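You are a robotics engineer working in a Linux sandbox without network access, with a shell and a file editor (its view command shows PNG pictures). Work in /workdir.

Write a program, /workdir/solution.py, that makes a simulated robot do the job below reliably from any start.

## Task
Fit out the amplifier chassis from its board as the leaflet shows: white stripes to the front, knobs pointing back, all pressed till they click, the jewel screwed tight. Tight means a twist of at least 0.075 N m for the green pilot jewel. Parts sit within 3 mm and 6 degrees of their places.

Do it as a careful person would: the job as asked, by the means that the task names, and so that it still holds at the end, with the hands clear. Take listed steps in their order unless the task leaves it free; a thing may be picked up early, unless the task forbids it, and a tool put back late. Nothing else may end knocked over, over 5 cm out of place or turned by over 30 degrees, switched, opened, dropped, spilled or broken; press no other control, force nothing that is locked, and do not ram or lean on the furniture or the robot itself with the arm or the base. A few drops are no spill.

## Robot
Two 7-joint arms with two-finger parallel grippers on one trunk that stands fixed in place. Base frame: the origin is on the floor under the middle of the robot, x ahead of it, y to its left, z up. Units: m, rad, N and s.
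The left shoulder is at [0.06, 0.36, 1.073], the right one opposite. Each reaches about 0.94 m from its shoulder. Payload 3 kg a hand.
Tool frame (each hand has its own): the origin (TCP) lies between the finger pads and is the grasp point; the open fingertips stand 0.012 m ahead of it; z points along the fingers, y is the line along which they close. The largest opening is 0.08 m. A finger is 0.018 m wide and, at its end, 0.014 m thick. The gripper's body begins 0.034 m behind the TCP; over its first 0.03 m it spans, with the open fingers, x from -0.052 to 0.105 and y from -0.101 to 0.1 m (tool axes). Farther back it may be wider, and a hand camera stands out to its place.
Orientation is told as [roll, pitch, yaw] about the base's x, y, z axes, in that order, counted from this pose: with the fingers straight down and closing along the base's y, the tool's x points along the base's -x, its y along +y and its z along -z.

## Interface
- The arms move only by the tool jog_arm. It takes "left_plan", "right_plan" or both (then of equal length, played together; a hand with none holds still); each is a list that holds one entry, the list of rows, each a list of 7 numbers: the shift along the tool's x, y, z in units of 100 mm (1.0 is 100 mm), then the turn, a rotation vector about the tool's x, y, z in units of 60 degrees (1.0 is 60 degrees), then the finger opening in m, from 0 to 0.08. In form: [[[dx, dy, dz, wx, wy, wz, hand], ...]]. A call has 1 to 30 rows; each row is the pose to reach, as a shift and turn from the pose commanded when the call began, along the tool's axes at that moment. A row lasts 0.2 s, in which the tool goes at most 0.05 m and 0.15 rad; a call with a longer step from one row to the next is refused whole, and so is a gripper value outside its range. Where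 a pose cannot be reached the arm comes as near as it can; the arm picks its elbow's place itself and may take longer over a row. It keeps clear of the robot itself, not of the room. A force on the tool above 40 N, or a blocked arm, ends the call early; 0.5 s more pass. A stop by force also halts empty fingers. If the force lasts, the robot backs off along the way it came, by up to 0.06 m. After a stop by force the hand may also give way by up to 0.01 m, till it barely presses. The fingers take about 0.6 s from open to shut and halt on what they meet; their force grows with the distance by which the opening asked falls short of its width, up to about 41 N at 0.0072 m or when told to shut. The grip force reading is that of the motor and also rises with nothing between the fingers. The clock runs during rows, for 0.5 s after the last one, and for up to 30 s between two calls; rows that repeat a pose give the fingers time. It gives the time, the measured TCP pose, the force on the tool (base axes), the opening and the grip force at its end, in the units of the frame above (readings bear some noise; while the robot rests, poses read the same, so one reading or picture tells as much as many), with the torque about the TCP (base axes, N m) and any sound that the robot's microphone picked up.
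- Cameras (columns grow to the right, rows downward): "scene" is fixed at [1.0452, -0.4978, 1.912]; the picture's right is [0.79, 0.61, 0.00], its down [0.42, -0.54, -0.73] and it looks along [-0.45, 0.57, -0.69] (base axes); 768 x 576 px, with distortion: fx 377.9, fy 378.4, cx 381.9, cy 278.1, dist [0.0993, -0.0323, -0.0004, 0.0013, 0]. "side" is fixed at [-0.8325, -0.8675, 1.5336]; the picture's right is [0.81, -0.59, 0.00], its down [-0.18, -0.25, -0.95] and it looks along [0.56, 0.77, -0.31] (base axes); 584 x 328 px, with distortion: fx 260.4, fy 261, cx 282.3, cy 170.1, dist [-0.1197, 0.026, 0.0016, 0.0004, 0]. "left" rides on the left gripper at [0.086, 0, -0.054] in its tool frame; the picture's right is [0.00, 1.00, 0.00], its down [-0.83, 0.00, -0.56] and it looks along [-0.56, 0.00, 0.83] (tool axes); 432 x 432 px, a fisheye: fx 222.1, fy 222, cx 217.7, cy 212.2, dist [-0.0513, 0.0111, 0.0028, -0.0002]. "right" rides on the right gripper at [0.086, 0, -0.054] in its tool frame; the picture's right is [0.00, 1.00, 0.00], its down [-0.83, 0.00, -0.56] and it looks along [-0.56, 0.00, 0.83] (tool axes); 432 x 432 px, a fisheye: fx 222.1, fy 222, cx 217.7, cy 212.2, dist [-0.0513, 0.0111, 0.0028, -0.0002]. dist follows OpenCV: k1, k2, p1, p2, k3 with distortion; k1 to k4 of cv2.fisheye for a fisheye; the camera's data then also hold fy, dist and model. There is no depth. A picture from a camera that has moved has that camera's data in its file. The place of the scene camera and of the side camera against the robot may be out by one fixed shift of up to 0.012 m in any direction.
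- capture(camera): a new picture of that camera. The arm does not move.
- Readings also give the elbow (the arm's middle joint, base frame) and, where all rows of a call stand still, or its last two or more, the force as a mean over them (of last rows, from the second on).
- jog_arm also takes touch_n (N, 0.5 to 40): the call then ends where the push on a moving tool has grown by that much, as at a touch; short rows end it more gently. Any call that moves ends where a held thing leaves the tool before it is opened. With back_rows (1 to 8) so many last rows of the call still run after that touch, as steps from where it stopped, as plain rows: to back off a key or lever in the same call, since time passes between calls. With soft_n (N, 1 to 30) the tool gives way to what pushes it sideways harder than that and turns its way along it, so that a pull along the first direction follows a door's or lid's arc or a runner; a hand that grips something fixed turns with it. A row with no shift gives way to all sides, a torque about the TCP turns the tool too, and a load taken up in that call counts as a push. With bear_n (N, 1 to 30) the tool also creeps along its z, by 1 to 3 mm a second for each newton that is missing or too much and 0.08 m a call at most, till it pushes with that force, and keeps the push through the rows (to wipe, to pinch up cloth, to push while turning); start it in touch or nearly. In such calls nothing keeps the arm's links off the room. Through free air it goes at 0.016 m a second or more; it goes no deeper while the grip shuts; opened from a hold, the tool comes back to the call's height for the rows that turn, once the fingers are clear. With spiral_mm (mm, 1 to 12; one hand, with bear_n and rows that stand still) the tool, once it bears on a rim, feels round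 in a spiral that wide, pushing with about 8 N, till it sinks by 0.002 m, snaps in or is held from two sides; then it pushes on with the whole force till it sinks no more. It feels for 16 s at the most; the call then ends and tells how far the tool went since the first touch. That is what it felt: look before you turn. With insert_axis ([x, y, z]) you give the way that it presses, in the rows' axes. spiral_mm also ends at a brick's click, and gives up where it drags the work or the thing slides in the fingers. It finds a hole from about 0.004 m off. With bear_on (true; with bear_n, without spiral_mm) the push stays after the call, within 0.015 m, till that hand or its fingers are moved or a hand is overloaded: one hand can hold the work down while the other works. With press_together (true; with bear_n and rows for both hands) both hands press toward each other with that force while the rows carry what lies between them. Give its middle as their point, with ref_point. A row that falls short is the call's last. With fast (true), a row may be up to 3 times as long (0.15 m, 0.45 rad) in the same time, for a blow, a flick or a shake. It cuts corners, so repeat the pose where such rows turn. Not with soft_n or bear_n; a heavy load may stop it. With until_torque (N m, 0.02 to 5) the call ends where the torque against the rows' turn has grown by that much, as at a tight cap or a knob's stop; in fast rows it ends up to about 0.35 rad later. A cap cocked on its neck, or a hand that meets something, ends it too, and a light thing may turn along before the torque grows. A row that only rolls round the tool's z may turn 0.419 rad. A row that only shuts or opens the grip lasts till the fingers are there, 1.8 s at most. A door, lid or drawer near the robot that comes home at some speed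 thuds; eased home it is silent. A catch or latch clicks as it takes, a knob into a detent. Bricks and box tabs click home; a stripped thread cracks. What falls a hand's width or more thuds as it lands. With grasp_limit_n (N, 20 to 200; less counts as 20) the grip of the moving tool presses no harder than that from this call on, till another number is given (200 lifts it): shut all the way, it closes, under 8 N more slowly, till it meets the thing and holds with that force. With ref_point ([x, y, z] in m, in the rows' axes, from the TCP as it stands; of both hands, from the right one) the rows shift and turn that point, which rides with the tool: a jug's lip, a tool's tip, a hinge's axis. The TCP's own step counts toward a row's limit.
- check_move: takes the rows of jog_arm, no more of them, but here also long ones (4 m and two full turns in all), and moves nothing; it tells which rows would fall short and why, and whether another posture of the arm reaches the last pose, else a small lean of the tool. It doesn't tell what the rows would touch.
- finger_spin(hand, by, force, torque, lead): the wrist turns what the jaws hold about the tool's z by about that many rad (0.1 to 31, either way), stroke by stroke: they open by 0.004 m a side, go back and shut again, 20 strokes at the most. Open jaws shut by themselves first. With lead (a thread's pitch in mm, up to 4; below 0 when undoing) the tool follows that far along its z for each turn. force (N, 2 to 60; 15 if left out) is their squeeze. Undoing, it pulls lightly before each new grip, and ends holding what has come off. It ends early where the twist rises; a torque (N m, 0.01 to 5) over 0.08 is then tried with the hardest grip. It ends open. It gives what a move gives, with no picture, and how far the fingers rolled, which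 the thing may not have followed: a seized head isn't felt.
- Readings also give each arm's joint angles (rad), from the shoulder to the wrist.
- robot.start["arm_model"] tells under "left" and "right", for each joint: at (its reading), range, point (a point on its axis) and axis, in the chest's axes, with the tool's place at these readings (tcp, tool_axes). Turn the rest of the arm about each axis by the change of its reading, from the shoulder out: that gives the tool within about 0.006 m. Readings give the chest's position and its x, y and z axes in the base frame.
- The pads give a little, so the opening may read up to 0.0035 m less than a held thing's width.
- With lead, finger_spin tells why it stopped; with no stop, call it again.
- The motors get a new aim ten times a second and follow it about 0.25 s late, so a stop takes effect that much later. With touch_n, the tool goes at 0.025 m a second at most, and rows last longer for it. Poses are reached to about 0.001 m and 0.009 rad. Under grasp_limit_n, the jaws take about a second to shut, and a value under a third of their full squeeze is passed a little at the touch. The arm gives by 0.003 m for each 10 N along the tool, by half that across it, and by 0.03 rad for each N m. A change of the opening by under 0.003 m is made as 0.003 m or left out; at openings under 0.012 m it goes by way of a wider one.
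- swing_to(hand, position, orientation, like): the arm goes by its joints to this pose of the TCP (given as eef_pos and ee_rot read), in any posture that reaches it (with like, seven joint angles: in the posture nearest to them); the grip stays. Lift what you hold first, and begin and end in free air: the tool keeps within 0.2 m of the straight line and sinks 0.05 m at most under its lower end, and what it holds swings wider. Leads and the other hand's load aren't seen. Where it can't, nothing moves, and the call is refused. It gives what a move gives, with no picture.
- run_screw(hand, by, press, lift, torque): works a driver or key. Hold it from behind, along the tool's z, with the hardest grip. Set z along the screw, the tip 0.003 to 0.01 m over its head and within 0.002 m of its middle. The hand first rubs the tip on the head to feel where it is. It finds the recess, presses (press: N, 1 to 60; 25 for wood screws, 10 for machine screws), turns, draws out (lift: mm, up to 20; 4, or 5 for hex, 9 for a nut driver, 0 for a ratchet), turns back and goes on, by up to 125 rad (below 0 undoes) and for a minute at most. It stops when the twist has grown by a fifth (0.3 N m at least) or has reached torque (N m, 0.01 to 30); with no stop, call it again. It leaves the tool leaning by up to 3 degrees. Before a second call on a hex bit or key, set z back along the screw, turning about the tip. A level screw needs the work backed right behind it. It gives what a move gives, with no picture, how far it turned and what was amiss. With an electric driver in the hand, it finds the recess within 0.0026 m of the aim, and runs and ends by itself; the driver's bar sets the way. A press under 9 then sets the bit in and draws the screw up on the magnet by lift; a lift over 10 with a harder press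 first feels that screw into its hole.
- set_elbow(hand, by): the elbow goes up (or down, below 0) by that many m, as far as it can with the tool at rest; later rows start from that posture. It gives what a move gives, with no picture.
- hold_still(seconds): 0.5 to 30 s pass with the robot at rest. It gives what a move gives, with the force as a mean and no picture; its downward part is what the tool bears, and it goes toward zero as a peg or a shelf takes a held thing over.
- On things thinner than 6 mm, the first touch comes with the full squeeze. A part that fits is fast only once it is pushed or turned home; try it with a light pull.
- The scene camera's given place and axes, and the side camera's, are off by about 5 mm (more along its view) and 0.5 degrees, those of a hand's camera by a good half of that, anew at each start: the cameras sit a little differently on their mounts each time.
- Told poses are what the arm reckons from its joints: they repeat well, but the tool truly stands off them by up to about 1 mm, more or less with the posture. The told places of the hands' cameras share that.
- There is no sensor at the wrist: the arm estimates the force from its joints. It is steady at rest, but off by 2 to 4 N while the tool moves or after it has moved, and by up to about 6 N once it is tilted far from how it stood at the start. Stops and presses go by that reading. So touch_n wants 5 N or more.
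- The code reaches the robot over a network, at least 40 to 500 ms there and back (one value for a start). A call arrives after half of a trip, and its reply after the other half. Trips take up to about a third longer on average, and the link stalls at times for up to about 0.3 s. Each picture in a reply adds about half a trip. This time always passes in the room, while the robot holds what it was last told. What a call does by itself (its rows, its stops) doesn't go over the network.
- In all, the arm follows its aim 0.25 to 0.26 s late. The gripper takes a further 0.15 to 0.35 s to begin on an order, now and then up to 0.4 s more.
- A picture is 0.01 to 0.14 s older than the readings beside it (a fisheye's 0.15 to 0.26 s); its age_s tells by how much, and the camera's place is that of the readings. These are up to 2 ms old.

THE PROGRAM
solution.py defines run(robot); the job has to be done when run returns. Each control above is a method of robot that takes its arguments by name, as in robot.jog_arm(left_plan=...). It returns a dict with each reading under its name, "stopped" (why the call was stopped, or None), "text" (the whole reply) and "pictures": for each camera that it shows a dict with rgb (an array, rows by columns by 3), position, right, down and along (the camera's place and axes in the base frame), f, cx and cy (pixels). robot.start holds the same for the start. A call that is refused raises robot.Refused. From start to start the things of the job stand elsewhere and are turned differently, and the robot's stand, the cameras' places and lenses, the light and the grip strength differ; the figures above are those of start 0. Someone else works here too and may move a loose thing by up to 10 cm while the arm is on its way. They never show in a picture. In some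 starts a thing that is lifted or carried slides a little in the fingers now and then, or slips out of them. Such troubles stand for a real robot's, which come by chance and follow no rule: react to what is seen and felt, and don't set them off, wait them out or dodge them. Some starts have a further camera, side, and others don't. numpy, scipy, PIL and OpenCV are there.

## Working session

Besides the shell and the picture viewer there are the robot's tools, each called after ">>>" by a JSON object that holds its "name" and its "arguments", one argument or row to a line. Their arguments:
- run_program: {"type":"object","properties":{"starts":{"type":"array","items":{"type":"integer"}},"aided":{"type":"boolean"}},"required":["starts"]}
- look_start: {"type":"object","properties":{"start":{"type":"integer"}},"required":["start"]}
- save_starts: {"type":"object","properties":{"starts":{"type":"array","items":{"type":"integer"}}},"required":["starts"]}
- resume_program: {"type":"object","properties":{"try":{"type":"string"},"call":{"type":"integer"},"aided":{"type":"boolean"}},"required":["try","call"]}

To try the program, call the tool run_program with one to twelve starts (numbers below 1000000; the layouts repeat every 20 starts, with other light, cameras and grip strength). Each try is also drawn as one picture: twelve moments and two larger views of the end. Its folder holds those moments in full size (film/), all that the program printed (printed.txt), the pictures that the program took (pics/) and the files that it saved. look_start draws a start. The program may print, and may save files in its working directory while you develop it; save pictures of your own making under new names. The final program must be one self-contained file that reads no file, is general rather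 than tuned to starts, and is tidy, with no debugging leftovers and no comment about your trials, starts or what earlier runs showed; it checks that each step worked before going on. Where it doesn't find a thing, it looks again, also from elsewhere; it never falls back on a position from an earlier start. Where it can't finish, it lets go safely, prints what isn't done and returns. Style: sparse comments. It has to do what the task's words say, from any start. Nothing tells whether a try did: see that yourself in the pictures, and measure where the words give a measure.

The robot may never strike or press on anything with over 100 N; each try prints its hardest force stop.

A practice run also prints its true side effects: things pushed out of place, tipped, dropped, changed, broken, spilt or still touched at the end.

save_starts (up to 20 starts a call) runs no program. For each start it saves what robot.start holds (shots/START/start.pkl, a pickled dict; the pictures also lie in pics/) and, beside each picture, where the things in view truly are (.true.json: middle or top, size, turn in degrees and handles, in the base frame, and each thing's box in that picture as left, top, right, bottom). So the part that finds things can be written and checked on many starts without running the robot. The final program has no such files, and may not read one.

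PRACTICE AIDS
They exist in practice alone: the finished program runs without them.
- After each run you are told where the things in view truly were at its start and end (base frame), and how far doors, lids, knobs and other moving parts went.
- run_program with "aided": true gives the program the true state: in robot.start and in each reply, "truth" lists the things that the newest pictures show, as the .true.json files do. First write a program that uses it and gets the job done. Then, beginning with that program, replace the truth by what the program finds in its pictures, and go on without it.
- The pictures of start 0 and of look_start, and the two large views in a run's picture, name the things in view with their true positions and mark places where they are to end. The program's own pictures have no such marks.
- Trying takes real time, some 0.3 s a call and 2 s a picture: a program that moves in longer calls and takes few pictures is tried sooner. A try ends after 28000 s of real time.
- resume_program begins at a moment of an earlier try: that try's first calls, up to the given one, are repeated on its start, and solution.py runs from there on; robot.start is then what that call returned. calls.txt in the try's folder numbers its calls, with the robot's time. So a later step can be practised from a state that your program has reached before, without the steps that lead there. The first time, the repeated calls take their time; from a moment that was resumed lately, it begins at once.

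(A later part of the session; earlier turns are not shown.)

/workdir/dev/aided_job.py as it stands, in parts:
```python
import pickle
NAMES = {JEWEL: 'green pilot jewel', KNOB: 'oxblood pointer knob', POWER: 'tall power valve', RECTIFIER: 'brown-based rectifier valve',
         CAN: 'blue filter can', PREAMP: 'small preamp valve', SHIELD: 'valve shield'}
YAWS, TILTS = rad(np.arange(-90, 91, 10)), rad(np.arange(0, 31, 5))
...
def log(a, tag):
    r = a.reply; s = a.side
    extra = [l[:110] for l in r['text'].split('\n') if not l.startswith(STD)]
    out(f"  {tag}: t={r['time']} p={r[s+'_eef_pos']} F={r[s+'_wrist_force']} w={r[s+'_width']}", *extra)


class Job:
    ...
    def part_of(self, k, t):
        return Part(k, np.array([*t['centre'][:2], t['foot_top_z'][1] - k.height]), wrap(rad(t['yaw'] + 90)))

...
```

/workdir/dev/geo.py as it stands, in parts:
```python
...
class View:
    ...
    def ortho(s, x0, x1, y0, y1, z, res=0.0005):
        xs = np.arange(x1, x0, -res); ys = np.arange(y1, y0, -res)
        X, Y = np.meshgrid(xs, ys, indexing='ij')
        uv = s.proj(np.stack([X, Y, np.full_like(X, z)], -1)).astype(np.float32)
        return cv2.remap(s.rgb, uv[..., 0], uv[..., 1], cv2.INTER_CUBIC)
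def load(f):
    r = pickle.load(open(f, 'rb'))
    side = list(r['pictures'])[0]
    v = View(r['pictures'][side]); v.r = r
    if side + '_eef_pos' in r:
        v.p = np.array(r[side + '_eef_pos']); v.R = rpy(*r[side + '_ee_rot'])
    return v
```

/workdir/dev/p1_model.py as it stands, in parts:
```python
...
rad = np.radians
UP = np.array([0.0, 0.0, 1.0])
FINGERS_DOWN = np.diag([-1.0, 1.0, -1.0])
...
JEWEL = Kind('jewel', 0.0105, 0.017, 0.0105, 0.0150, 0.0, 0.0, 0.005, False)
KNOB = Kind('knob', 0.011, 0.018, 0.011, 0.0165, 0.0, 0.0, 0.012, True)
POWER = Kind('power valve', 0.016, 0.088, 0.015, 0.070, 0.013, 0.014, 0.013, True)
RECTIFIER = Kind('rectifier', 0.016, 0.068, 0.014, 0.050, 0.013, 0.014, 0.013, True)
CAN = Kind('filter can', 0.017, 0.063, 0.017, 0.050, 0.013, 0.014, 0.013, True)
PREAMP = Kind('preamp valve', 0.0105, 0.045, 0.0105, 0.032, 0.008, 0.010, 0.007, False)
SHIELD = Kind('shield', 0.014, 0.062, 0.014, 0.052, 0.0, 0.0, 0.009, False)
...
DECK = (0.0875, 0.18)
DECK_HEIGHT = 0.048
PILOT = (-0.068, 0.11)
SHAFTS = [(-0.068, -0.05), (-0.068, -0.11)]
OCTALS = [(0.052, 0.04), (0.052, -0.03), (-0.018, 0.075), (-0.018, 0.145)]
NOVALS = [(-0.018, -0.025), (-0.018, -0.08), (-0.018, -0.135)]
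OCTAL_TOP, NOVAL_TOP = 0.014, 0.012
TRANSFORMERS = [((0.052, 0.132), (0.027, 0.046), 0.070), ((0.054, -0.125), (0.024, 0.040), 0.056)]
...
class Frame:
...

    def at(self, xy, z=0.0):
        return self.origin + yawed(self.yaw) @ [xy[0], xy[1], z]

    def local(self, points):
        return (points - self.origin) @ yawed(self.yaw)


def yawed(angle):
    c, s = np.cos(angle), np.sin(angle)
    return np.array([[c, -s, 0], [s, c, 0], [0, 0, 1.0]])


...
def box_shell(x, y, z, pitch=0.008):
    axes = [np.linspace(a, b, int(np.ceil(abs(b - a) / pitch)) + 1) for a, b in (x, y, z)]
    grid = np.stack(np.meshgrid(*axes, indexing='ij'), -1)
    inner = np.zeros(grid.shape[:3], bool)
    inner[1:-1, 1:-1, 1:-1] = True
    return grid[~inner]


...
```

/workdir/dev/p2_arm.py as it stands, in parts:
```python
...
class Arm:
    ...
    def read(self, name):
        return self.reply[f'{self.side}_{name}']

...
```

```bash
cd /workdir && python3 - <<'E'
import sys; sys.path.insert(0,'dev')
from geo import *; import glob,cv2
# sharpness per start/camera
for d in sorted(glob.glob('runs/01[23]_start*')):
    o=[]
    for s in ('left4','right2'):
        try: v=load(f'{d}/s_{s}.pkl')
        except: continue
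        g=cv2.cvtColor(v.rgb,cv2.COLOR_RGB2GRAY).astype(float)[200:380,80:350]
        a=cv2.GaussianBlur(g,(0,0),0.8); b=cv2.GaussianBlur(g,(0,0),2.5)
        o.append((round(np.abs(cv2.Laplacian(a,-1)).mean()/np.abs(cv2.Laplacian(b,-1)).mean(),2), v.rgb[200:380,80:350].reshape(-1,3).mean(0).round().tolist()))
    print(d,o)
st=pickle.load(open('shots/0/start.pkl','rb'))
for j in st['arm_model']['left']['joints'] if 'joints' in st['arm_model']['left'] else st['arm_model']['left']: print(j)
E
grep -B8 -A3 "TRAVEL" runs/013_start[56]/log.txt | cut -c1-200
```

```text
runs/012_start1 [(np.float64(4.7), [86.0, 80.0, 70.0]), (np.float64(3.06), [89.0, 82.0, 72.0])]
runs/012_start2 [(np.float64(4.22), [101.0, 90.0, 78.0]), (np.float64(3.74), [99.0, 87.0, 75.0])]
runs/012_start3 [(np.float64(4.45), [81.0, 72.0, 60.0]), (np.float64(4.92), [77.0, 66.0, 54.0])]
runs/012_start4 [(np.float64(4.81), [83.0, 74.0, 60.0]), (np.float64(3.63), [103.0, 93.0, 76.0])]
runs/013_start10 [(np.float64(3.44), [87.0, 76.0, 62.0]), (np.float64(4.28), [86.0, 75.0, 63.0])]
runs/013_start11 [(np.float64(4.11), [81.0, 74.0, 64.0]), (np.float64(4.33), [86.0, 74.0, 63.0])]
runs/013_start12 [(np.float64(3.96), [97.0, 90.0, 79.0]), (np.float64(3.09), [96.0, 90.0, 79.0])]
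runs/013_start13 [(np.float64(4.3), [77.0, 71.0, 63.0]), (np.float64(4.01), [81.0, 71.0, 62.0])]
runs/013_start14 []
runs/013_start15 [(np.float64(4.24), [94.0, 87.0, 75.0]), (np.float64(4.51), [86.0, 79.0, 66.0])]
runs/013_start16 [(np.float64(3.65), [111.0, 98.0, 80.0]), (np.float64(4.64), [91.0, 80.0, 67.0])]
runs/013_start5 [(np.float64(4.52), [88.0, 78.0, 65.0]), (np.float64(4.78), [76.0, 63.0, 49.0])]
runs/013_start6 [(np.float64(3.1), [71.0, 64.0, 56.0]), (np.float64(4.25), [68.0, 59.0, 48.0])]
runs/013_start7 [(np.float64(4.41), [77.0, 69.0, 56.0]), (np.float64(4.31), [72.0, 64.0, 52.0])]
runs/013_start8 [(np.float64(3.64), [117.0, 111.0, 98.0]), (np.float64(4.22), [109.0, 102.0, 88.0])]
runs/013_start9 [(np.float64(3.16), [69.0, 62.0, 53.0]), (np.float64(4.68), [86.0, 75.0, 64.0])]
at
range
point
axis
slides
tcp
tool_axes
runs/013_start5/log.txt-    true done shield #52: off [ 0.  0. -0.] yaw -111.0 tilt 0 
runs/013_start5/log.txt-shield right [ 0.75  -0.227  0.895] -> [ 0.747 -0.03   0.945] room 13.1 [-40.  40.   0.]
runs/013_start5/log.txt-  route 0.0194 0.08 [0.7474 0.0256 1.0369] [ 0.75  -0.227  0.992]
runs/013_start5/log.txt-    true hover shield #53: off [0. 0. 0.] yaw -90.0 tilt 0 
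runs/013_start5/log.txt-  grip: t=395.6 p=[0.75, -0.2269, 0.9469] F=[-0.3, -2.3, -0.9] w=0.0281
runs/013_start5/log.txt-  lift: t=396.8 p=[0.7511, -0.2263, 0.9589] F=[-1.1, -0.3, -0.4] w=0.0281
runs/013_start5/log.txt-    true lifted shield #54: off [-0.1  0.3  0.1] yaw -90.0 tilt 0 
runs/013_start5/log.txt-  OFFSET [-0.5  2.   0. ] 2.1
runs/013_start5/log.txt:  TRAVEL !!!! False 0.014929377735262261 [ 0.75  -0.227  1.069] [ 0.74650581 -0.02795898  1.069     ]
runs/013_start5/log.txt-  travel: t=398.7 p=[0.7507, -0.2272, 1.0645] F=[-1.0, -0.1, -0.6] w=0.0 stopped in row 4 (right hand): the held thing left the tool; the commanded pose is now the measured one
runs/013_start5/log.txt-    true over shield #55: off [  -0.7  -54.8 -117.5] yaw -90.0 tilt 0 !!!!
runs/013_start5/log.txt-  LOST !!!!: t=401.3 p=[0.7507, -0.2271, 1.0644] F=[-1.1, -0.1, -0.5] w=0.0
--
runs/013_start6/log.txt-  press [-0.5  0.4  0.2]: t=274.8 p=[0.8165, 0.0904, 1.0272] F=[-1.3, -0.1, 1.1] w=0.0294 heard: snap stopped in row 21 (left hand): the force on the tool changed by as much as
runs/013_start6/log.txt-  open: t=276.2 p=[0.8175, 0.0903, 1.026] F=[0.3, -0.3, -0.5] w=0.0445
runs/013_start6/log.txt-    true done power valve #20: off [-0.  0.  0.] yaw -89.0 tilt 0 
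runs/013_start6/log.txt-power valve left [0.825 0.365 0.909] -> [0.826 0.29  0.909] room 12.2 [70. 65.  0.]
runs/013_start6/log.txt-    true hover power valve #21: off [2. 0. 0.] yaw -110.0 tilt 0 
runs/013_start6/log.txt-  grip: t=291.0 p=[0.8272, 0.365, 0.9793] F=[-1.1, -0.4, -1.4] w=0.0317
runs/013_start6/log.txt-  lift: t=293.1 p=[0.8274, 0.365, 1.0046] F=[0.8, 0.3, -1.7] w=0.0317
runs/013_start6/log.txt-    true lifted power valve #22: off [-0.4  0.  -0.6] yaw -110.0 tilt 0 
runs/013_start6/log.txt:  TRAVEL !!!! False 0.025536723783736837 [0.827 0.365 1.004] [0.826 0.29  0.998]
runs/013_start6/log.txt-  travel: t=295.6 p=[0.826, 0.2899, 0.9979] F=[-0.5, 0.0, -0.2] w=0.0 stopped in row 6 (left hand): the held thing left the tool; the commanded pose is now the measured one
runs/013_start6/log.txt-    true over power valve #23: off [  0.   83.1 -68.9] yaw 175.0 tilt 92 !!!!
runs/013_start6/log.txt-  LOST !!!!: t=298.9 p=[0.826, 0.29, 0.9979] F=[-0.5, 0.2, -0.2] w=0.0
```

```bash
cd /workdir && python3 - <<'E'
import sys; sys.path.insert(0,'dev')
from geo import *; import glob,cv2
st=pickle.load(open('shots/0/start.pkl','rb'))
m=st['arm_model']['left']
for k in m: print(k,np.round(m[k],3).tolist() if k!='slides' else m[k])
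ims=[]
for f in ['runs/013_start5/v056.pkl','runs/013_start6/v024.pkl','runs/012_start3/v027.pkl','runs/013_start11/v011.pkl','runs/013_start15/v046.pkl','runs/013_start15/v042.pkl']:
    ims.append(Image.fromarray(load(f).rgb[::-1,::-1]))
M=Image.new('RGB',(432*3,864))
for k,i in enumerate(ims): M.paste(i,((k%3)*432,(k//3)*432))
M.save('/tmp/m.png')
E
```

```text
at [0.104, 0.031, 0.006, 1.65, -0.0, 1.461, 0.11]
range [[-2.862, 2.862], [-1.728, 1.728], [-2.862, 2.862], [0.105, 3.037], [-2.862, 2.862], [-0.576, 3.124], [-3.648, 2.077]]
point [[0.06, 0.36, 0.0], [0.06, 0.36, 0.0], [0.07, 0.359, 0.316], [0.152, 0.35, 0.313], [0.54, 0.307, 0.353], [0.54, 0.307, 0.353], [0.627, 0.297, 0.246]]
axis [[0.0, 0.0, -1.0], [0.104, 0.995, 0.0], [-0.03, 0.003, -1.0], [0.11, 0.994, -0.0], [-0.988, 0.109, 0.11], [0.11, 0.994, 0.0], [0.0, 0.0, 1.0]]
slides [False, False, False, False, False, False, False]
tcp [0.627, 0.297, 0.146]
tool_axes [[-1.0, -0.0, 0.0], [-0.0, 1.0, 0.0], [-0.0, 0.0, -1.0]]
```

View /tmp/m.png

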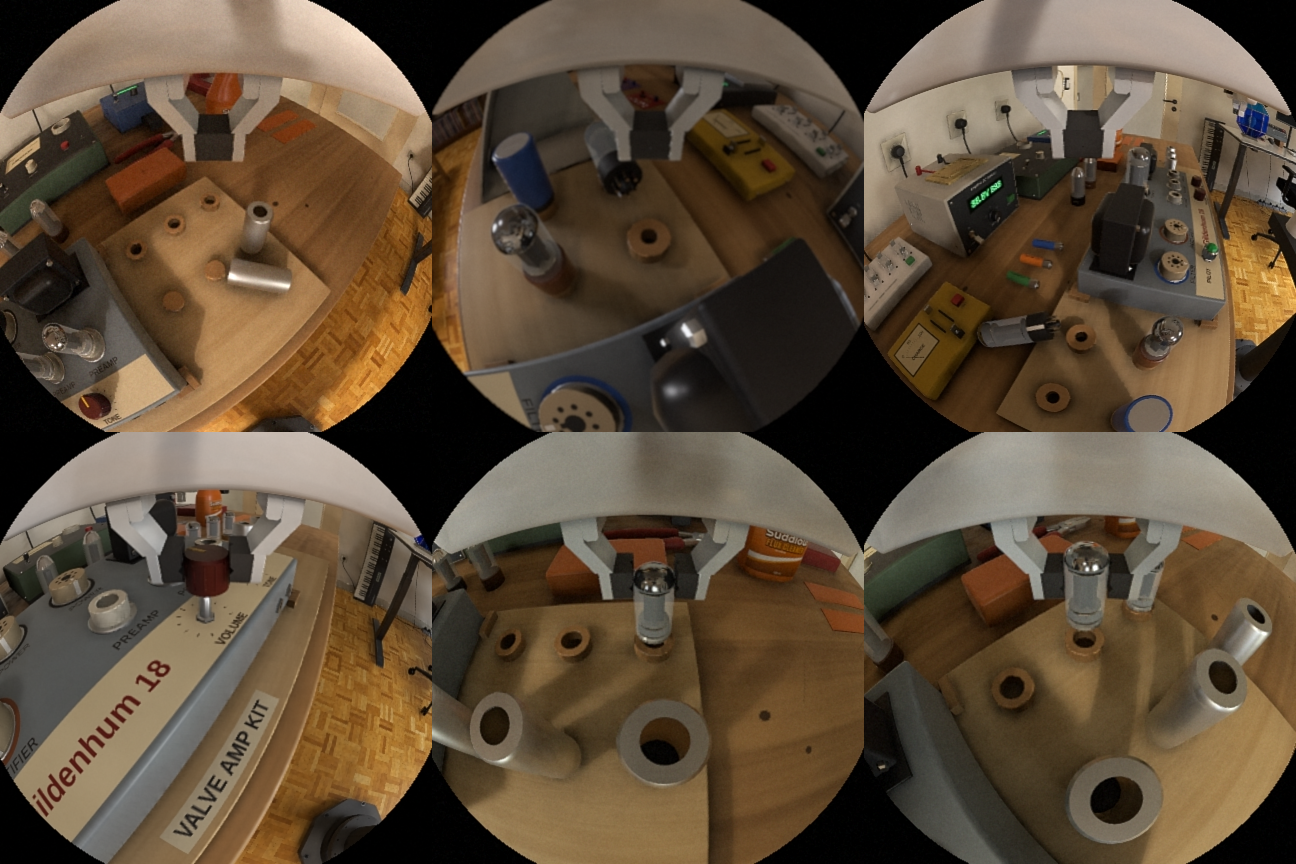

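```bash
cd /workdir && python3 - <<'E'
import sys; sys.path.insert(0,'dev')
from geo import *; import glob,cv2
st=pickle.load(open('shots/3/start.pkl','rb'))
print(st['arm_model']['right']['range'][-1],st['arm_model']['right']['axis'][-1],[k for k in st], {k:(v if k!='rgb' else v.shape) for k,v in st['pictures']['left'].items()})
P=[]
for s in range(20):
    st=pickle.load(open(f'shots/{s}/start.pkl','rb')); P.append(st['left_eef_pos']+st['right_eef_pos']+st['left_ee_rot']+st['right_ee_rot']+st['chest position'])
P=np.array(P); print(P.min(0),P.max(0))
a=load('runs/012_start3/s_left4.pkl'); b=load('runs/012_start3/s_right2.pkl')
A=np.hstack([a.ortho(.665,.865,.05,.25,.957,.0004),b.ortho(.665,.865,-.15,.05,.955,.0004)])
a=load('runs/013_start9/s_left4.pkl'); b=load('runs/012_start1/s_right2.pkl')
B=np.hstack([a.ortho(.665,.865,.05,.25,.957,.0004),b.ortho(.665,.865,-.15,.05,.955,.0004)])
Image.fromarray(np.vstack([A,B])).save('/tmp/m.png')
E
```

```text
[-3.64774, 2.07694] [-0.0009, -0.0013, -1.0] ['stopped', 'text', 'time', 'left_eef_pos', 'left_ee_rot', 'left_wrist_force', 'left_torque', 'left_width', 'left_grip_force', 'left_joint angles', 'left_elbow', 'right_eef_pos', 'right_ee_rot', 'right_wrist_force', 'right_torque', 'right_width', 'right_grip_force', 'right_joint angles', 'right_elbow', 'chest position', 'chest axes', 'pictures', 'arm_model'] {'position': array([0.4559, 0.2269, 1.2868]), 'right': array([-0.0015,  1.    ,  0.0016]), 'down': array([8.265e-01, 3.000e-04, 5.630e-01]), 'along': array([ 0.563 ,  0.0022, -0.8265]), 'f': 222.1, 'cx': 217.7, 'cy': 212.2, 'fy': 222.0, 'dist': array([-0.0513,  0.0111,  0.0028, -0.0002]), 'model': 'fisheye', 'age_s': 0.217, 'rgb': (432, 432, 3)}
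[ 4.8820e-01  1.6950e-01  1.1640e+00  4.7590e-01 -3.0940e-01  1.1713e+00
 -2.0000e-03 -2.0000e-03 -2.0000e-03 -5.0000e-03 -2.0000e-03 -4.0000e-03
 -1.0000e-04 -1.0000e-04  1.0728e+00] [ 6.3230e-01  2.9720e-01  1.2660e+00  6.4130e-01 -1.5990e-01  1.2709e+00
  2.0000e-03  2.0000e-03  2.0000e-03  0.0000e+00  2.0000e-03  3.0000e-03
  2.0000e-04  1.0000e-04  1.0731e+00]
```

View /tmp/m.png

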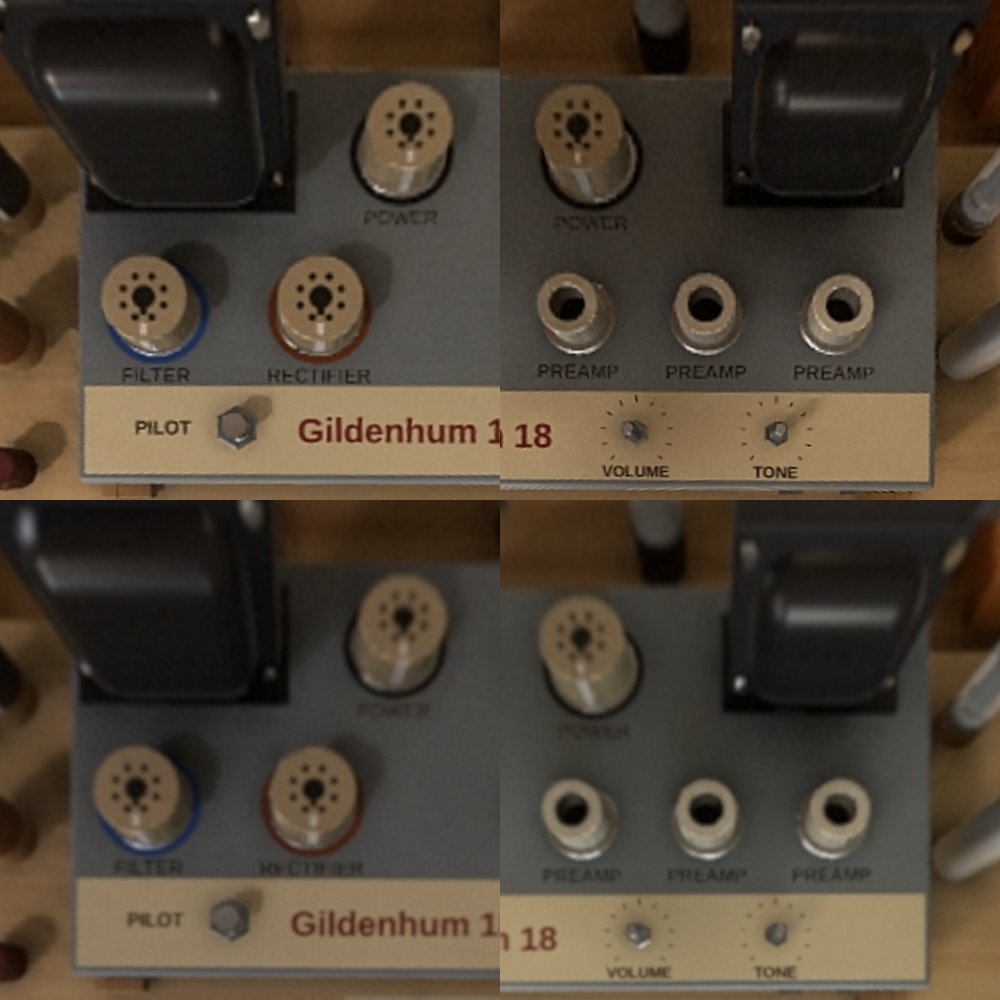

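```bash
cd /workdir && cat > dev/p3_camera.py <<'E'


# ---------------------------------------------------------------- pictures

def unit(v):
    return v / (np.linalg.norm(v, axis=-1, keepdims=True) + 1e-12)


class View:
    """A picture. mount (shift and turn in the camera's axes) corrects the camera's told place."""

    def __init__(self, picture, mount, hidden=None):
        self.rgb = picture['rgb'].astype(np.float32)
        self.mount = mount
        self.told = np.array(picture['position'], float)
        self.told_axes = Rotation.from_matrix([picture['right'], picture['down'], picture['along']]).as_matrix()
        self.focal = np.array([picture['f'], picture.get('fy', picture['f'])])
        self.middle = np.array([picture['cx'], picture['cy']])
        self.dist = np.array(picture.get('dist', np.zeros(5)), float)
        self.fisheye = picture.get('model') == 'fisheye'
        rows, columns = np.indices(self.rgb.shape[:2])
        self.valid = np.ones(rows.shape, np.float32)
        if self.fisheye:
            self.valid[np.hypot(columns - self.middle[0], rows - self.middle[1]) > 1.03 * self.focal[0]] = 0
        for box in hidden or ():
            cv2.fillConvexPoly(self.valid, cv2.convexHull(self.project(box).astype(np.int32)), 0)

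    @property
    def eye(self):
        return self.told + self.mount[:3] @ self.told_axes

    @property
    def axes(self):
        return Rotation.from_rotvec(self.mount[3:]).as_matrix() @ self.told_axes

    def project(self, points):
        q = (points - self.eye) @ self.axes.T
        k = self.dist
        if self.fisheye:
            r = np.hypot(q[..., 0], q[..., 1]) + 1e-12
            t = np.minimum(np.arctan2(r, q[..., 2]), 1.6)
            m = q[..., :2] * (t * np.polyval([*k[3::-1], 1], t * t) / r)[..., None]
        else:
            m = np.clip(q[..., :2] / np.maximum(q[..., 2:], 1e-3), -1.5, 1.5)
            m = m * np.polyval([k[1], k[0], 1], (m * m).sum(-1))[..., None]
        return m * self.focal + self.middle

    def sample(self, points, *images):
        """Each image's values where the points show; 0 outside the picture."""
        uv = self.project(points).astype(np.float32).reshape(-1, 2)
        grid = np.resize(uv, (len(uv) // 1024 + 1, min(len(uv), 1024), 2))
        return [cv2.remap(image, grid, None, cv2.INTER_LINEAR).reshape(-1, *image.shape[2:])[:len(uv)]
                .reshape(*points.shape[:-1], *image.shape[2:]) for image in images]


def plan_grid(half_x, half_y, pitch):
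    xs, ys = (np.arange(-round(h / pitch), round(h / pitch) + 1) * pitch for h in (half_x, half_y))
    return np.stack(np.meshgrid(xs, ys, [0.0], indexing='ij'), -1)[:, :, 0]


# ---------------------------------------------------------------- finding the chassis

def within(grid, centre, radius):
    return np.hypot(grid[..., 0] - centre[0], grid[..., 1] - centre[1]) < radius


def deck_drawing(pitch):
    grid = plan_grid(DECK[0] + 0.008, DECK[1], pitch)
    cream, black = (160, 140, 100), (30, 28, 28)
    drawing = np.full(grid.shape, (110, 80, 45), np.float32)
    drawing[np.abs(grid[..., 0]) < DECK[0]] = 75, 78, 78
    drawing[(grid[..., 0] > -DECK[0]) & (grid[..., 0] < STRIP)] = cream
    for centre, half, _ in TRANSFORMERS:
        drawing[(np.abs(grid[..., :2] - centre) < half).all(-1)] = black
    for places, radius, hole in ((OCTALS, 0.017, 0.005), (NOVALS, 0.0125, 0.006)):
        for place in places:
            drawing[within(grid, np.add(place, (0.004, 0)), radius)] = cream
            drawing[within(grid, np.add(place, (0.006, 0)), hole)] = black
    return cv2.GaussianBlur(drawing, (0, 0), 0.8)


def spot_chassis(views, pitch=0.004):
    """(match, frame) of the likeliest deck in front of the robot."""
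    drawing, grid = deck_drawing(pitch), plan_grid(0.34, 0.56, pitch)
    inner = grid[drawing.shape[0] // 2:, drawing.shape[1] // 2:]

    def best(heights, yaws):
        found = []
        for z in heights:
            for yaw in yaws:
                frame = Frame(np.array([0.68, 0.0, z]), yaw)
                match = sum(cv2.matchTemplate(v.sample(frame.world(grid), v.rgb)[0], drawing, cv2.TM_CCOEFF_NORMED)
                            for v in views) / len(views)
                at = np.unravel_index(match.argmax(), match.shape)
                found.append((match[at], Frame(frame.world(inner[at]), yaw)))
        return max(found, key=lambda f: f[0])

    _, rough = best(np.arange(0.76, 1.07, 0.03), rad(np.arange(-32, 33, 8)))
    return best(rough.origin[2] + np.arange(-0.02, 0.021, 0.005), rough.yaw + rad(np.arange(-4, 5, 2)))


MARK_PITCH = 0.0005


def detail(rgb):
    grey = np.log(rgb.mean(-1) + 25)
    return cv2.GaussianBlur(grey, (0, 0), 1.0) - cv2.GaussianBlur(grey, (0, 0), 4.0)


def socket_marks():
    """Landmarks as (place in the chassis frame, look from above)."""
    grid = plan_grid(0.022, 0.022, MARK_PITCH)
    octal = within(grid, (0, 0), 0.017) & ~within(grid, (0, 0), 0.0043) & ~within(grid, (-0.0052, 0), 0.0014)
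    for angle in rad(np.arange(22.5, 360, 45)):
        octal &= ~within(grid, 0.0087 * yawed(angle)[:, 0], 0.0015)
    noval = within(grid, (0, 0), 0.0125) & ~within(grid, (0, 0), 0.0071)
    octal, noval = (detail(50.0 + 100 * face[..., None]) for face in (octal, noval))
    return ([(np.array([*p, OCTAL_TOP]), octal[19:-19, 19:-19]) for p in OCTALS]
            + [(np.array([*p, NOVAL_TOP]), noval[16:-16, 16:-16]) for p in NOVALS])


def sightings(view, chassis, marks, slack):
    """(view, place, pixel) of the landmarks that show within slack of where they are expected."""
    found = []
    for place, look in marks:
        half = (np.array(look.shape) // 2) * MARK_PITCH
        grid = plan_grid(*(half + slack), MARK_PITCH)
        rgb, valid = view.sample(chassis.world(grid + place), view.rgb, view.valid)
        if unit(view.eye - chassis.world(place))[2] < 0.55:
            continue
        match = cv2.matchTemplate(detail(rgb), look, cv2.TM_CCOEFF_NORMED)
        i, j = np.unravel_index(match.argmax(), match.shape)
        if match[i, j] < 0.55 or not (0 < i < len(match) - 1 and 0 < j < len(match) - 1):
            continue
        if valid[i:i + look.shape[0], j:j + look.shape[1]].min() < 1:
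            continue
        peak = [k + (c - a) / (2 * (2 * b - a - c)) for k, (a, b, c) in ((i, match[i - 1:i + 2, j]), (j, match[i, j - 1:j + 2]))]
        offset = (np.array(peak) - len(match) // 2) * MARK_PITCH
        found.append((view, place, view.project(chassis.world(place + [*offset, 0]))))
    return found


def adjust(chassis, seen, mounts):
    """Fits the chassis and the camera mounts to the sightings; gives the frame and the misses in pixels."""
    def misses(x):
        for mount, values in zip(mounts, x[4:].reshape(-1, 6)):
            mount[:] = values
        frame = Frame(x[:3], x[3])
        return np.array([view.project(frame.world(place)) - pixel for view, place, pixel in seen])

    def residuals(x):
        return np.r_[misses(x).ravel(), (x[4:].reshape(-1, 6) / np.repeat([0.004, 0.007], 3)).ravel()]

    x = least_squares(residuals, np.r_[chassis.origin, chassis.yaw, np.ravel(mounts)], loss='soft_l1', x_scale=0.002).x
    return Frame(x[:3], x[3]), np.linalg.norm(misses(x), axis=1)
E
python3 - <<'E'
s=open('/workdir/dev/p1_model.py').read()
s=s.replace('''    def at(self, xy, z=0.0):
        return self.origin + yawed(self.yaw) @ [xy[0], xy[1], z]
''','''    def at(self, xy, z=0.0):
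        return self.world(np.array([xy[0], xy[1], z]))

    def world(self, points):
        return self.origin + points @ yawed(self.yaw).T
''').replace("DECK_HEIGHT = 0.048\n","DECK_HEIGHT = 0.048\nSTRIP = -0.049\n")
open('/workdir/dev/p1_model.py','w').write(s)
E
cat > dev/h.py <<'E'
import pickle,glob,os,sys,time
src=''.join(open(f'/workdir/dev/{n}.py').read() for n in ('p1_model','p2_arm','p3_camera','p4_parts') if os.path.exists(f'/workdir/dev/{n}.py'))
import types; _m=types.ModuleType('sol'); sys.modules['sol']=_m; exec(compile(src,'sol','exec'),_m.__dict__); globals().update({k:v for k,v in _m.__dict__.items() if not k.startswith('__')})
from PIL import Image
np.set_printoptions(precision=2,suppress=True,linewidth=160)
RUNS=[d for d in sorted(glob.glob('/workdir/runs/01[23]_start*')) if os.path.exists(d+'/s_right5.pkl')]
def hidden(p,R,w):
    f=[b+[0,w/2,0] for b in (box_shell((-0.010,0.010),(-0.001,0.016),(0.013,-0.008),1),box_shell((-0.0115,0.0115),(0.003,0.029),(-0.008,-0.036),1))]
    body=[box_shell((-0.021,0.023),(y,y+0.026),(-0.033,-0.05),1) for y in np.arange(-0.104,0.1,0.026)]+[box_shell((0.02,0.03),(y,y+0.026),(-0.036,-0.13),0.02) for y in np.arange(-0.104,0.1,0.026)]
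    return [p+b@R.T for b in f+[b*[1,-1,1] for b in f]+body]
def mk(r,side,mount):
    p=np.array(r[side+'_eef_pos']); R=Rotation.from_euler('xyz',r[side+'_ee_rot']).as_matrix()@FINGERS_DOWN
    v=View(r['pictures'][side],mount,hidden(p,R,r[side+'_width'])); v.p,v.R,v.r,v.side=p,R,r,side
    return v
def ld(f,mounts):
    r=pickle.load(open(f,'rb')); side=list(r['pictures'])[0]
    return mk(r,side,mounts[side])
def zero(): return {'left':np.zeros(6),'right':np.zeros(6)}
def calib(d): return pickle.load(open(d+'/calib.pk','rb'))
def tile(ims,cols,out='/tmp/m.png'):
    ims=[np.clip(i,0,255).astype(np.uint8) for i in ims]; ims=[np.dstack([i]*3) if i.ndim==2 else i for i in ims]
    h=max(i.shape[0] for i in ims); w=max(i.shape[1] for i in ims); M=np.zeros((h*((len(ims)+cols-1)//cols),w*cols,3),np.uint8)
    for k,i in enumerate(ims): M[(k//cols)*h:(k//cols)*h+i.shape[0],(k%cols)*w:(k%cols)*w+i.shape[1]]=i
    Image.fromarray(M).save(out)
E
cat > /tmp/t1.py <<'E'
import sys; sys.path.insert(0,'/workdir/dev')
from h import *
for s in range(0,20,1):
    r=pickle.load(open(f'/workdir/shots/{s}/start.pkl','rb')); m=zero()
    vs=[mk(r,k,m[k]) for k in m]; t=time.time()
    sc,f=spot_chassis(vs)
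    o=[s,round(float(sc),2),((f.origin-[0.765,0.05,0.943])*1000).round(),round(np.degrees(f.yaw))]
    if s<5:
        sc,f=spot_chassis([View(r['pictures']['scene'],np.zeros(6))]); o+=['scene',round(float(sc),2),((f.origin-[0.765,0.05,0.943])*1000).round(),round(np.degrees(f.yaw))]
    print(*o,round(time.time()-t,1))
E
python3 /tmp/t1.py
```

```text
0 0.76 [-1.  2.  2.] 0 scene 0.73 [-5.  6.  2.] 0 3.7
1 0.79 [-9. -2.  7.] 0 scene 0.64 [ 147. -430. -148.] 0 3.6
2 0.67 [-13.  -2.  12.] 0 scene 0.67 [ 151. -422. -168.] 0 3.7
3 0.8 [-9. -2. 12.] 0 scene 0.79 [-5. -6. 17.] 0 3.7
4 0.72 [-1. -2. -3.] 0 scene 0.8 [ 7. 18. -8.] 0 3.6
5 0.81 [-9. -2.  7.] 0 2.4
6 0.76 [-5. -2.  2.] 0 2.3
7 0.7 [-5. -6.  2.] 0 2.2
8 0.73 [-1. -2. -3.] 0 2.3
9 0.76 [-1. -2.  7.] 0 2.3
10 0.77 [-1. -2.  2.] 0 2.3
11 0.79 [-5.  2. 12.] 0 2.3
12 0.76 [-5.  2.  2.] 0 2.4
13 0.78 [-9. -2. 17.] 0 2.4
14 0.67 [-9. -2. 12.] 0 2.3
15 0.73 [-1. -2. -8.] 0 2.3
16 0.69 [-13.   2.  12.] 0 2.5
17 0.68 [-5. -2.  7.] 0 2.6
18 0.73 [-5. -6. -3.] 0 2.4
19 0.55 [ 47.  62. -53.] 0 2.7
```

```bash
cd /workdir && cat > /tmp/t2.py <<'E'
import sys; sys.path.insert(0,'/workdir/dev')
from h import *
from collections import defaultdict
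R=defaultdict(list)
for d in RUNS:
    m=zero(); t=time.time()
    vs=[ld(f'{d}/s_{s}{k}.pkl',m) for s in m for k in range(6)]
    sc,f=spot_chassis([vs[0],vs[6]]); f0=f
    marks=socket_marks()
    for slack in (0.02,0.006,0.003):
        seen=[s for v in vs if v.p[2]<1.1 for s in sightings(v,f,marks,slack)]
        f,miss=adjust(f,seen,list(m.values()))
    for (v,p,px),e in zip(seen,miss):
        g=f.world(p)+plan_grid(0.002,0.002,0.0001); k=np.linalg.norm(v.project(g)-px,axis=-1); R[tuple(p)].append(g[np.unravel_index(k.argmin(),k.shape)]-f.world(p))
    print(d[-7:],round(float(sc),2),((f0.origin-[0.765,0.05,0.943])*1000).round(),'->',((f.origin-[0.765,0.05,0.943])*1000),round(np.degrees(f.yaw),2),len(seen),np.percentile(miss,[50,90,100]),m['left'][:3]*1000,m['right'][:3]*1000,round(time.time()-t,1))
    pickle.dump((f.origin,f.yaw,m),open(d+'/calib.pk','wb'))
for k,v in R.items(): print(np.array(k)*1000,len(v),np.mean(v,0)*1000,np.std(v,0)*1000)
tile([v.rgb[::-1,::-1]*(0.5+0.5*v.valid[::-1,::-1,None]) for v in vs[3:5]+[ld(d+'/v019.pkl',m)]],3)
E
python3 /tmp/t2.py
```

```text
Traceback (most recent call last):
  File "/tmp/t2.py", line 11, in <module>
    seen=[s for v in vs if v.p[2]<1.1 for s in sightings(v,f,marks,slack)]
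                                               ~~~~~~~~~^^^^^^^^^^^^^^^^^
  File "sol", line 380, in sightings
cv2.error: OpenCV(4.12.0) /io/opencv/modules/imgproc/src/templmatch.cpp:1168: error: (-215:Assertion failed) (depth == CV_8U || depth == CV_32F) && type == _templ.type() && _img.dims() <= 2 in function 'matchTemplate'
```

View /tmp/m.png

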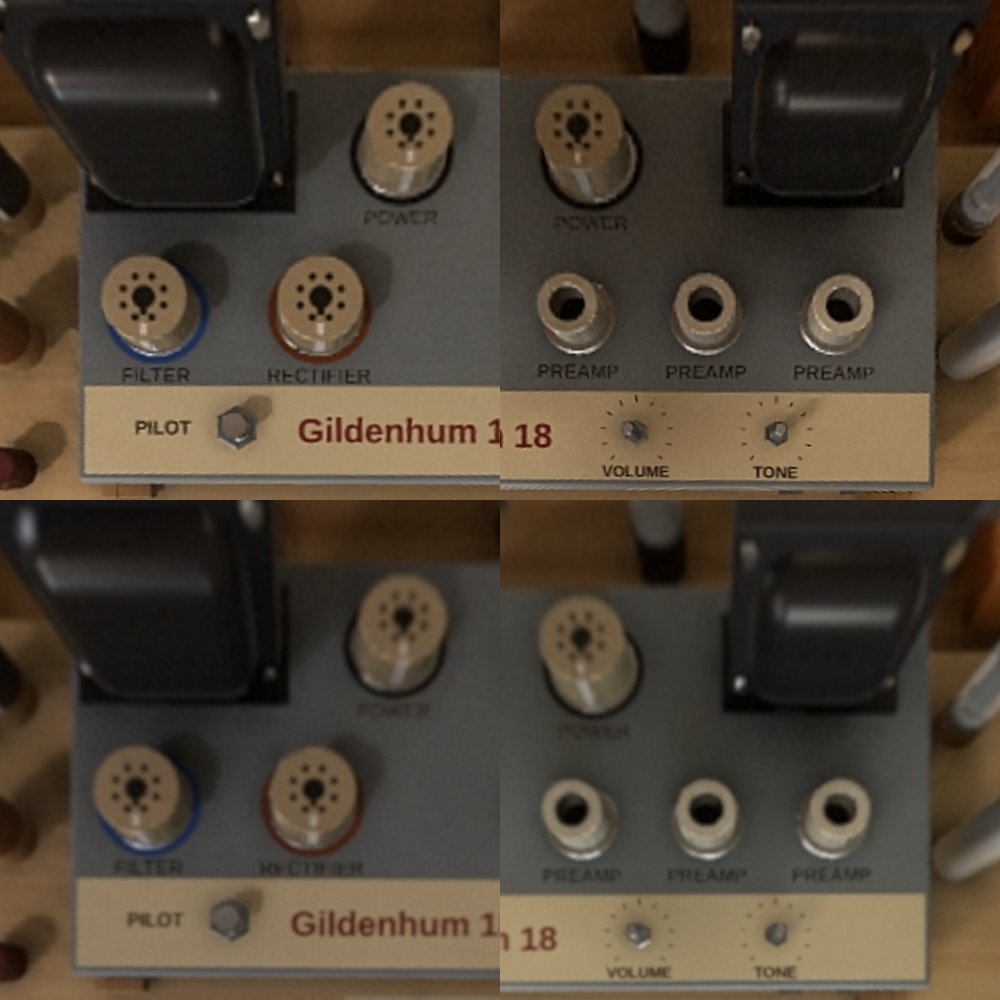

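```bash
cd /workdir && sed -i 's/grey = np.log(rgb.mean(-1) + 25)/grey = np.log(rgb.mean(-1) + 25, dtype=np.float32)/' dev/p3_camera.py && python3 /tmp/t2.py
```

```text
_start1 0.78 [-9. -2.  7.] -> [-0.42  0.48 -2.54] -0.16 36 [0.57 1.1  1.26] [0.82 0.11 6.53] [2.67 2.2  1.23] 3.4
_start2 0.76 [-9.  2. 12.] -> [-0.81  0.33  2.21] 0.12 36 [0.49 1.42 1.66] [ 2.53  0.53 -3.16] [-1.85  0.49 -3.24] 3.5
_start3 0.78 [-9. -2. 12.] -> [-0.34  0.02 -1.34] -0.23 36 [0.71 1.13 1.25] [ 1.43 -0.16  2.69] [2.06 1.04 3.3 ] 3.2
_start4 0.8 [-5.  2.  2.] -> [-0.82 -0.5  -0.74] 0.13 37 [0.55 1.28 1.57] [-2.46 -0.52 -2.26] [ 1.21 -0.52 -3.59] 3.1
start10 0.76 [-1. -2.  2.] -> [ 0.1  -0.57 -1.57] -0.26 36 [0.61 1.06 1.17] [ 0.87 -5.32  1.24] [ 3.37  0.25 -1.29] 3.3
start11 0.77 [-1.  2.  7.] -> [-0.24  0.44 -0.22] -0.17 36 [0.6  1.03 1.26] [-3.26 -3.12  1.19] [ 1.6  -0.66  5.99] 3.3
start12 0.76 [-1.  2. -3.] -> [ 0.28 -0.3   1.76] -0.22 36 [0.56 1.32 1.73] [-1.15 -2.15 -6.53] [ 1.99  2.84 -1.36] 3.2
start13 0.77 [-9.  2. 12.] -> [-0.31 -0.89  2.92] -0.03 36 [0.59 1.31 1.76] [ 3.57  0.68 -4.55] [-3.05  2.73 -0.07] 3.2
start15 0.79 [-5. -2.  2.] -> [-0.59 -1.17 -4.37] 0.18 38 [0.66 1.44 1.81] [ 0.34 -0.87 -3.1 ] [ 4.11  0.96 -1.57] 3.1
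start16 0.79 [-9.  2. 12.] -> [-0.72  0.42 -1.47] 0.15 36 [0.64 1.36 1.72] [ 0.99 -0.28  1.92] [-0.95 -1.74 -0.36] 3.0
_start5 0.78 [-9.  2.  7.] -> [-0.64  0.57 -2.33] 0.08 36 [0.5  1.21 1.34] [-1.52  0.54  1.31] [ 0.77  0.25 -0.4 ] 3.3
_start6 0.8 [-9. -2.  7.] -> [-0.99 -0.57 -1.84] 0.02 36 [0.63 1.23 1.52] [1.4  1.22 5.55] [ 1.6  -3.88  4.62] 3.4
_start7 0.76 [-9. -2. 12.] -> [-0.71 -1.23  1.55] 0.07 36 [0.6  1.45 1.76] [1.45 2.04 1.81] [-1.75 -0.1  -1.82] 3.3
_start8 0.76 [-1. -2. -3.] -> [-0.61  0.26 -3.71] -0.05 36 [0.5  1.07 1.51] [ 0.86 -2.95  2.11] [ 1.41 -1.38 -1.93] 3.5
_start9 0.8 [-1. -2.  7.] -> [ 0.29 -0.1  -0.07] -0.2 37 [0.46 1.11 1.55] [-0.04 -1.79  0.72] [ 3.17 -0.54 -1.2 ] 3.3
[-18.  75.  14.] 75 [0.46 0.01 0.  ] [0.4  0.61 0.  ]
[-18. 145.  14.] 75 [0.18 0.12 0.  ] [0.34 0.5  0.  ]
[52. 40. 14.] 64 [-1.14  0.14  0.  ] [0.36 0.3  0.  ]
[ 52. -30.  14.] 90 [-1.03 -0.12  0.  ] [0.31 0.34 0.  ]
[-18. -25.  12.] 90 [ 0.29 -0.09  0.  ] [0.24 0.25 0.  ]
[-18. -80.  12.] 75 [ 0.26 -0.06  0.  ] [0.25 0.26 0.  ]
[ -18. -135.   12.] 75 [ 0.22 -0.02  0.  ] [0.35 0.31 0.  ]
```

```bash
cd /workdir && python3 - <<'E'
s=open('dev/p1_model.py').read()
s=s.replace("OCTALS = [(0.052, 0.04), (0.052, -0.03), (-0.018, 0.075), (-0.018, 0.145)]","OCTALS = [(0.0505, 0.04), (0.0505, -0.03), (-0.018, 0.075), (-0.018, 0.145)]")
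open('dev/p1_model.py','w').write(s)
s=open('dev/p3_camera.py').read()
s=s.replace("def adjust(chassis, seen, mounts):","def adjust(chassis, seen, mounts, level=None):").replace('''        return np.r_[misses(x).ravel(), (x''','''        off_level = 0 if level is None else (x[2] - level) / 0.0001
        return np.r_[misses(x).ravel(), off_level, (x''')
open('dev/p3_camera.py','w').write(s)
E
sed -i 's/adjust(f,seen,list(m.values()))/adjust(f,seen,list(m.values()),0.943 if slack<0.01 else None)/' /tmp/t2.py && python3 /tmp/t2.py | cut -c1-150
cat > /tmp/t3.py <<'E'
import sys; sys.path.insert(0,'/workdir/dev')
from h import *
NAMES = {JEWEL: 'green pilot jewel', KNOB: 'oxblood pointer knob', POWER: 'tall power valve', RECTIFIER: 'brown-based rectifier valve', CAN: 'blue filter can', PREAMP: 'small preamp valve', SHIELD: 'valve shield'}
d='/workdir/runs/012_start3'; o,y,m=calib(d)
vs=[ld(f,m) for f in sorted(glob.glob(d+'/s_*.pkl'))+sorted(glob.glob(d+'/v*.pkl'))]
ims=[]
for k,n in NAMES.items():
    c=[]
    for v in vs:
        for t in v.r['truth']:
            if t['name']==n and t['tilt']<2:
                seat=np.array([*t['centre'][:2],t['foot_top_z'][1]-k.height]); mid=seat+UP*k.height/2
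                e=v.eye-mid; dist=np.linalg.norm(e); el=np.degrees(np.arcsin(e[2]/dist))
                ok=v.sample(np.array([seat,mid,seat+UP*k.height]),v.valid)[0].min()>0.9
                if ok and el>0 and (seat[2]<0.915): c.append((dist*1000+el*3.5,v,seat,el,dist))
    c.sort(key=lambda a:a[0])
    for _,v,seat,el,dist in (c[0],c[2]):
        e=unit((v.eye-seat)*[1,1,0]); s=np.cross(UP,e); w=unit(v.eye-seat-UP*k.height/2); u=np.cross(w,s)
        hs=np.arange(0.055,-0.055,-0.00025); ls=np.arange(-0.022,0.022,0.00025)
        g=seat+UP*k.height/2+hs[:,None,None]*u+ls[None,:,None]*s
        im=np.clip(v.sample(g,v.rgb)[0]*1.4,0,255).astype(np.uint8).copy()
        for h in (0,k.height):
            ring=seat+UP*h+k.radius*np.array([yawed(a)[:,0] for a in np.linspace(0,6.28,24)])
            ray=ring-v.eye; c0=seat+UP*k.height/2; q=v.eye+ray*(((c0-v.eye)@w)/(ray@w))[:,None]-c0
            for a,b in zip(q@s,q@u): cv2.circle(im,(int((a+0.022)/0.00025),int((0.055-b)/0.00025)),1,(255,0,0),-1)
        cv2.putText(im,f'{el:.0f} {dist*1000:.0f}',(2,14),0,0.5,(255,255,0)); ims.append(im)
tile(ims[0::2]+ims[1::2],7)
E
python3 /tmp/t3.py
```

```text
_start1 0.78 [-9. -2.  7.] -> [-0.27  0.55 -0.01] -0.15 36 [0.32 0.59 0.72] [1.03 1.42 5.04] [ 2.69  4.08 -0.34] 3.2
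_start2 0.76 [-9.  2. 12.] -> [-0.69  0.3   0.01] 0.1 36 [0.39 0.7  1.17] [ 2.62 -0.76 -0.96] [-1.89 -0.54 -0.94] 3.4
_start3 0.78 [-9. -2. 12.] -> [-0.16  0.04 -0.  ] -0.23 36 [0.42 0.76 0.93] [1.63 0.6  2.22] [2.05 2.16 2.67] 3.3
_start4 0.79 [-5.  2.  2.] -> [-0.7 -0.5 -0. ] 0.11 37 [0.24 0.49 0.64] [-2.25 -0.2  -2.4 ] [ 1.15  0.07 -3.68] 3.5
start10 0.76 [-1. -2.  2.] -> [ 0.27 -0.55 -0.  ] -0.25 36 [0.27 0.51 0.82] [ 1.06 -4.37  0.59] [ 3.43  1.43 -2.1 ] 3.3
start11 0.77 [-1.  2.  7.] -> [-0.09  0.47 -0.  ] -0.17 36 [0.28 0.56 0.62] [-3.08 -3.04  1.54] [ 1.61 -0.24  6.29] 3.1
start12 0.76 [-1.  2. -3.] -> [ 0.44 -0.29  0.  ] -0.21 36 [0.4  0.74 0.93] [-0.99 -3.23 -4.58] [1.98 2.15 0.43] 3.3
start13 0.77 [-9.  2. 12.] -> [-0.17 -0.96  0.01] -0.03 36 [0.46 0.71 1.12] [ 3.63 -0.96 -1.77] [-3.08  1.31  2.74] 3.3
start15 0.79 [-5. -2.  2.] -> [-0.44 -1.11 -0.01] 0.14 38 [0.58 0.77 1.  ] [ 0.6   1.56 -6.04] [ 3.81  3.64 -4.5 ] 3.4
start16 0.79 [-9.  2. 12.] -> [-0.61  0.47 -0.  ] 0.14 36 [0.49 0.68 0.91] [1.24 0.4  1.22] [-1.01 -0.66 -1.04] 3.6
_start5 0.78 [-9.  2.  7.] -> [-0.51  0.63 -0.01] 0.07 36 [0.33 0.53 0.9 ] [-1.27  1.78  0.01] [ 0.75  1.92 -1.78] 3.4
_start6 0.8 [-9. -2.  7.] -> [-0.88 -0.46 -0.  ] 0.03 36 [0.4  0.93 1.07] [1.64 2.07 4.57] [ 1.69 -2.44  3.54] 3.4
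_start7 0.76 [-9. -2. 12.] -> [-0.58 -1.25  0.01] 0.06 36 [0.44 0.72 0.8 ] [1.56 1.15 3.46] [-1.79 -0.7  -0.06] 3.5
_start8 0.76 [-1. -2. -3.] -> [-0.48  0.37 -0.01] -0.06 36 [0.39 0.66 0.85] [ 1.2  -0.92 -0.23] [ 1.42  1.01 -4.46] 3.5
_start9 0.8 [-1. -2.  7.] -> [ 0.42 -0.1   0.  ] -0.21 37 [0.23 0.38 0.47] [ 0.1  -1.81  1.14] [ 3.14 -0.36 -0.78] 3.4
[-18.  75.  14.] 75 [ 0.16 -0.03  0.  ] [0.29 0.44 0.  ]
[-18. 145.  14.] 75 [0.03 0.03 0.  ] [0.3  0.37 0.  ]
[50.5 40.  14. ] 64 [-0.18  0.08  0.  ] [0.24 0.26 0.  ]
[ 50.5 -30.   14. ] 90 [-0.07 -0.05  0.  ] [0.28 0.28 0.  ]
[-18. -25.  12.] 90 [-0.02 -0.06  0.  ] [0.24 0.41 0.  ]
[-18. -80.  12.] 75 [0.01 0.05 0.  ] [0.26 0.38 0.  ]
[ -18. -135.   12.] 75 [0.06 0.03 0.  ] [0.33 0.39 0.  ]
```

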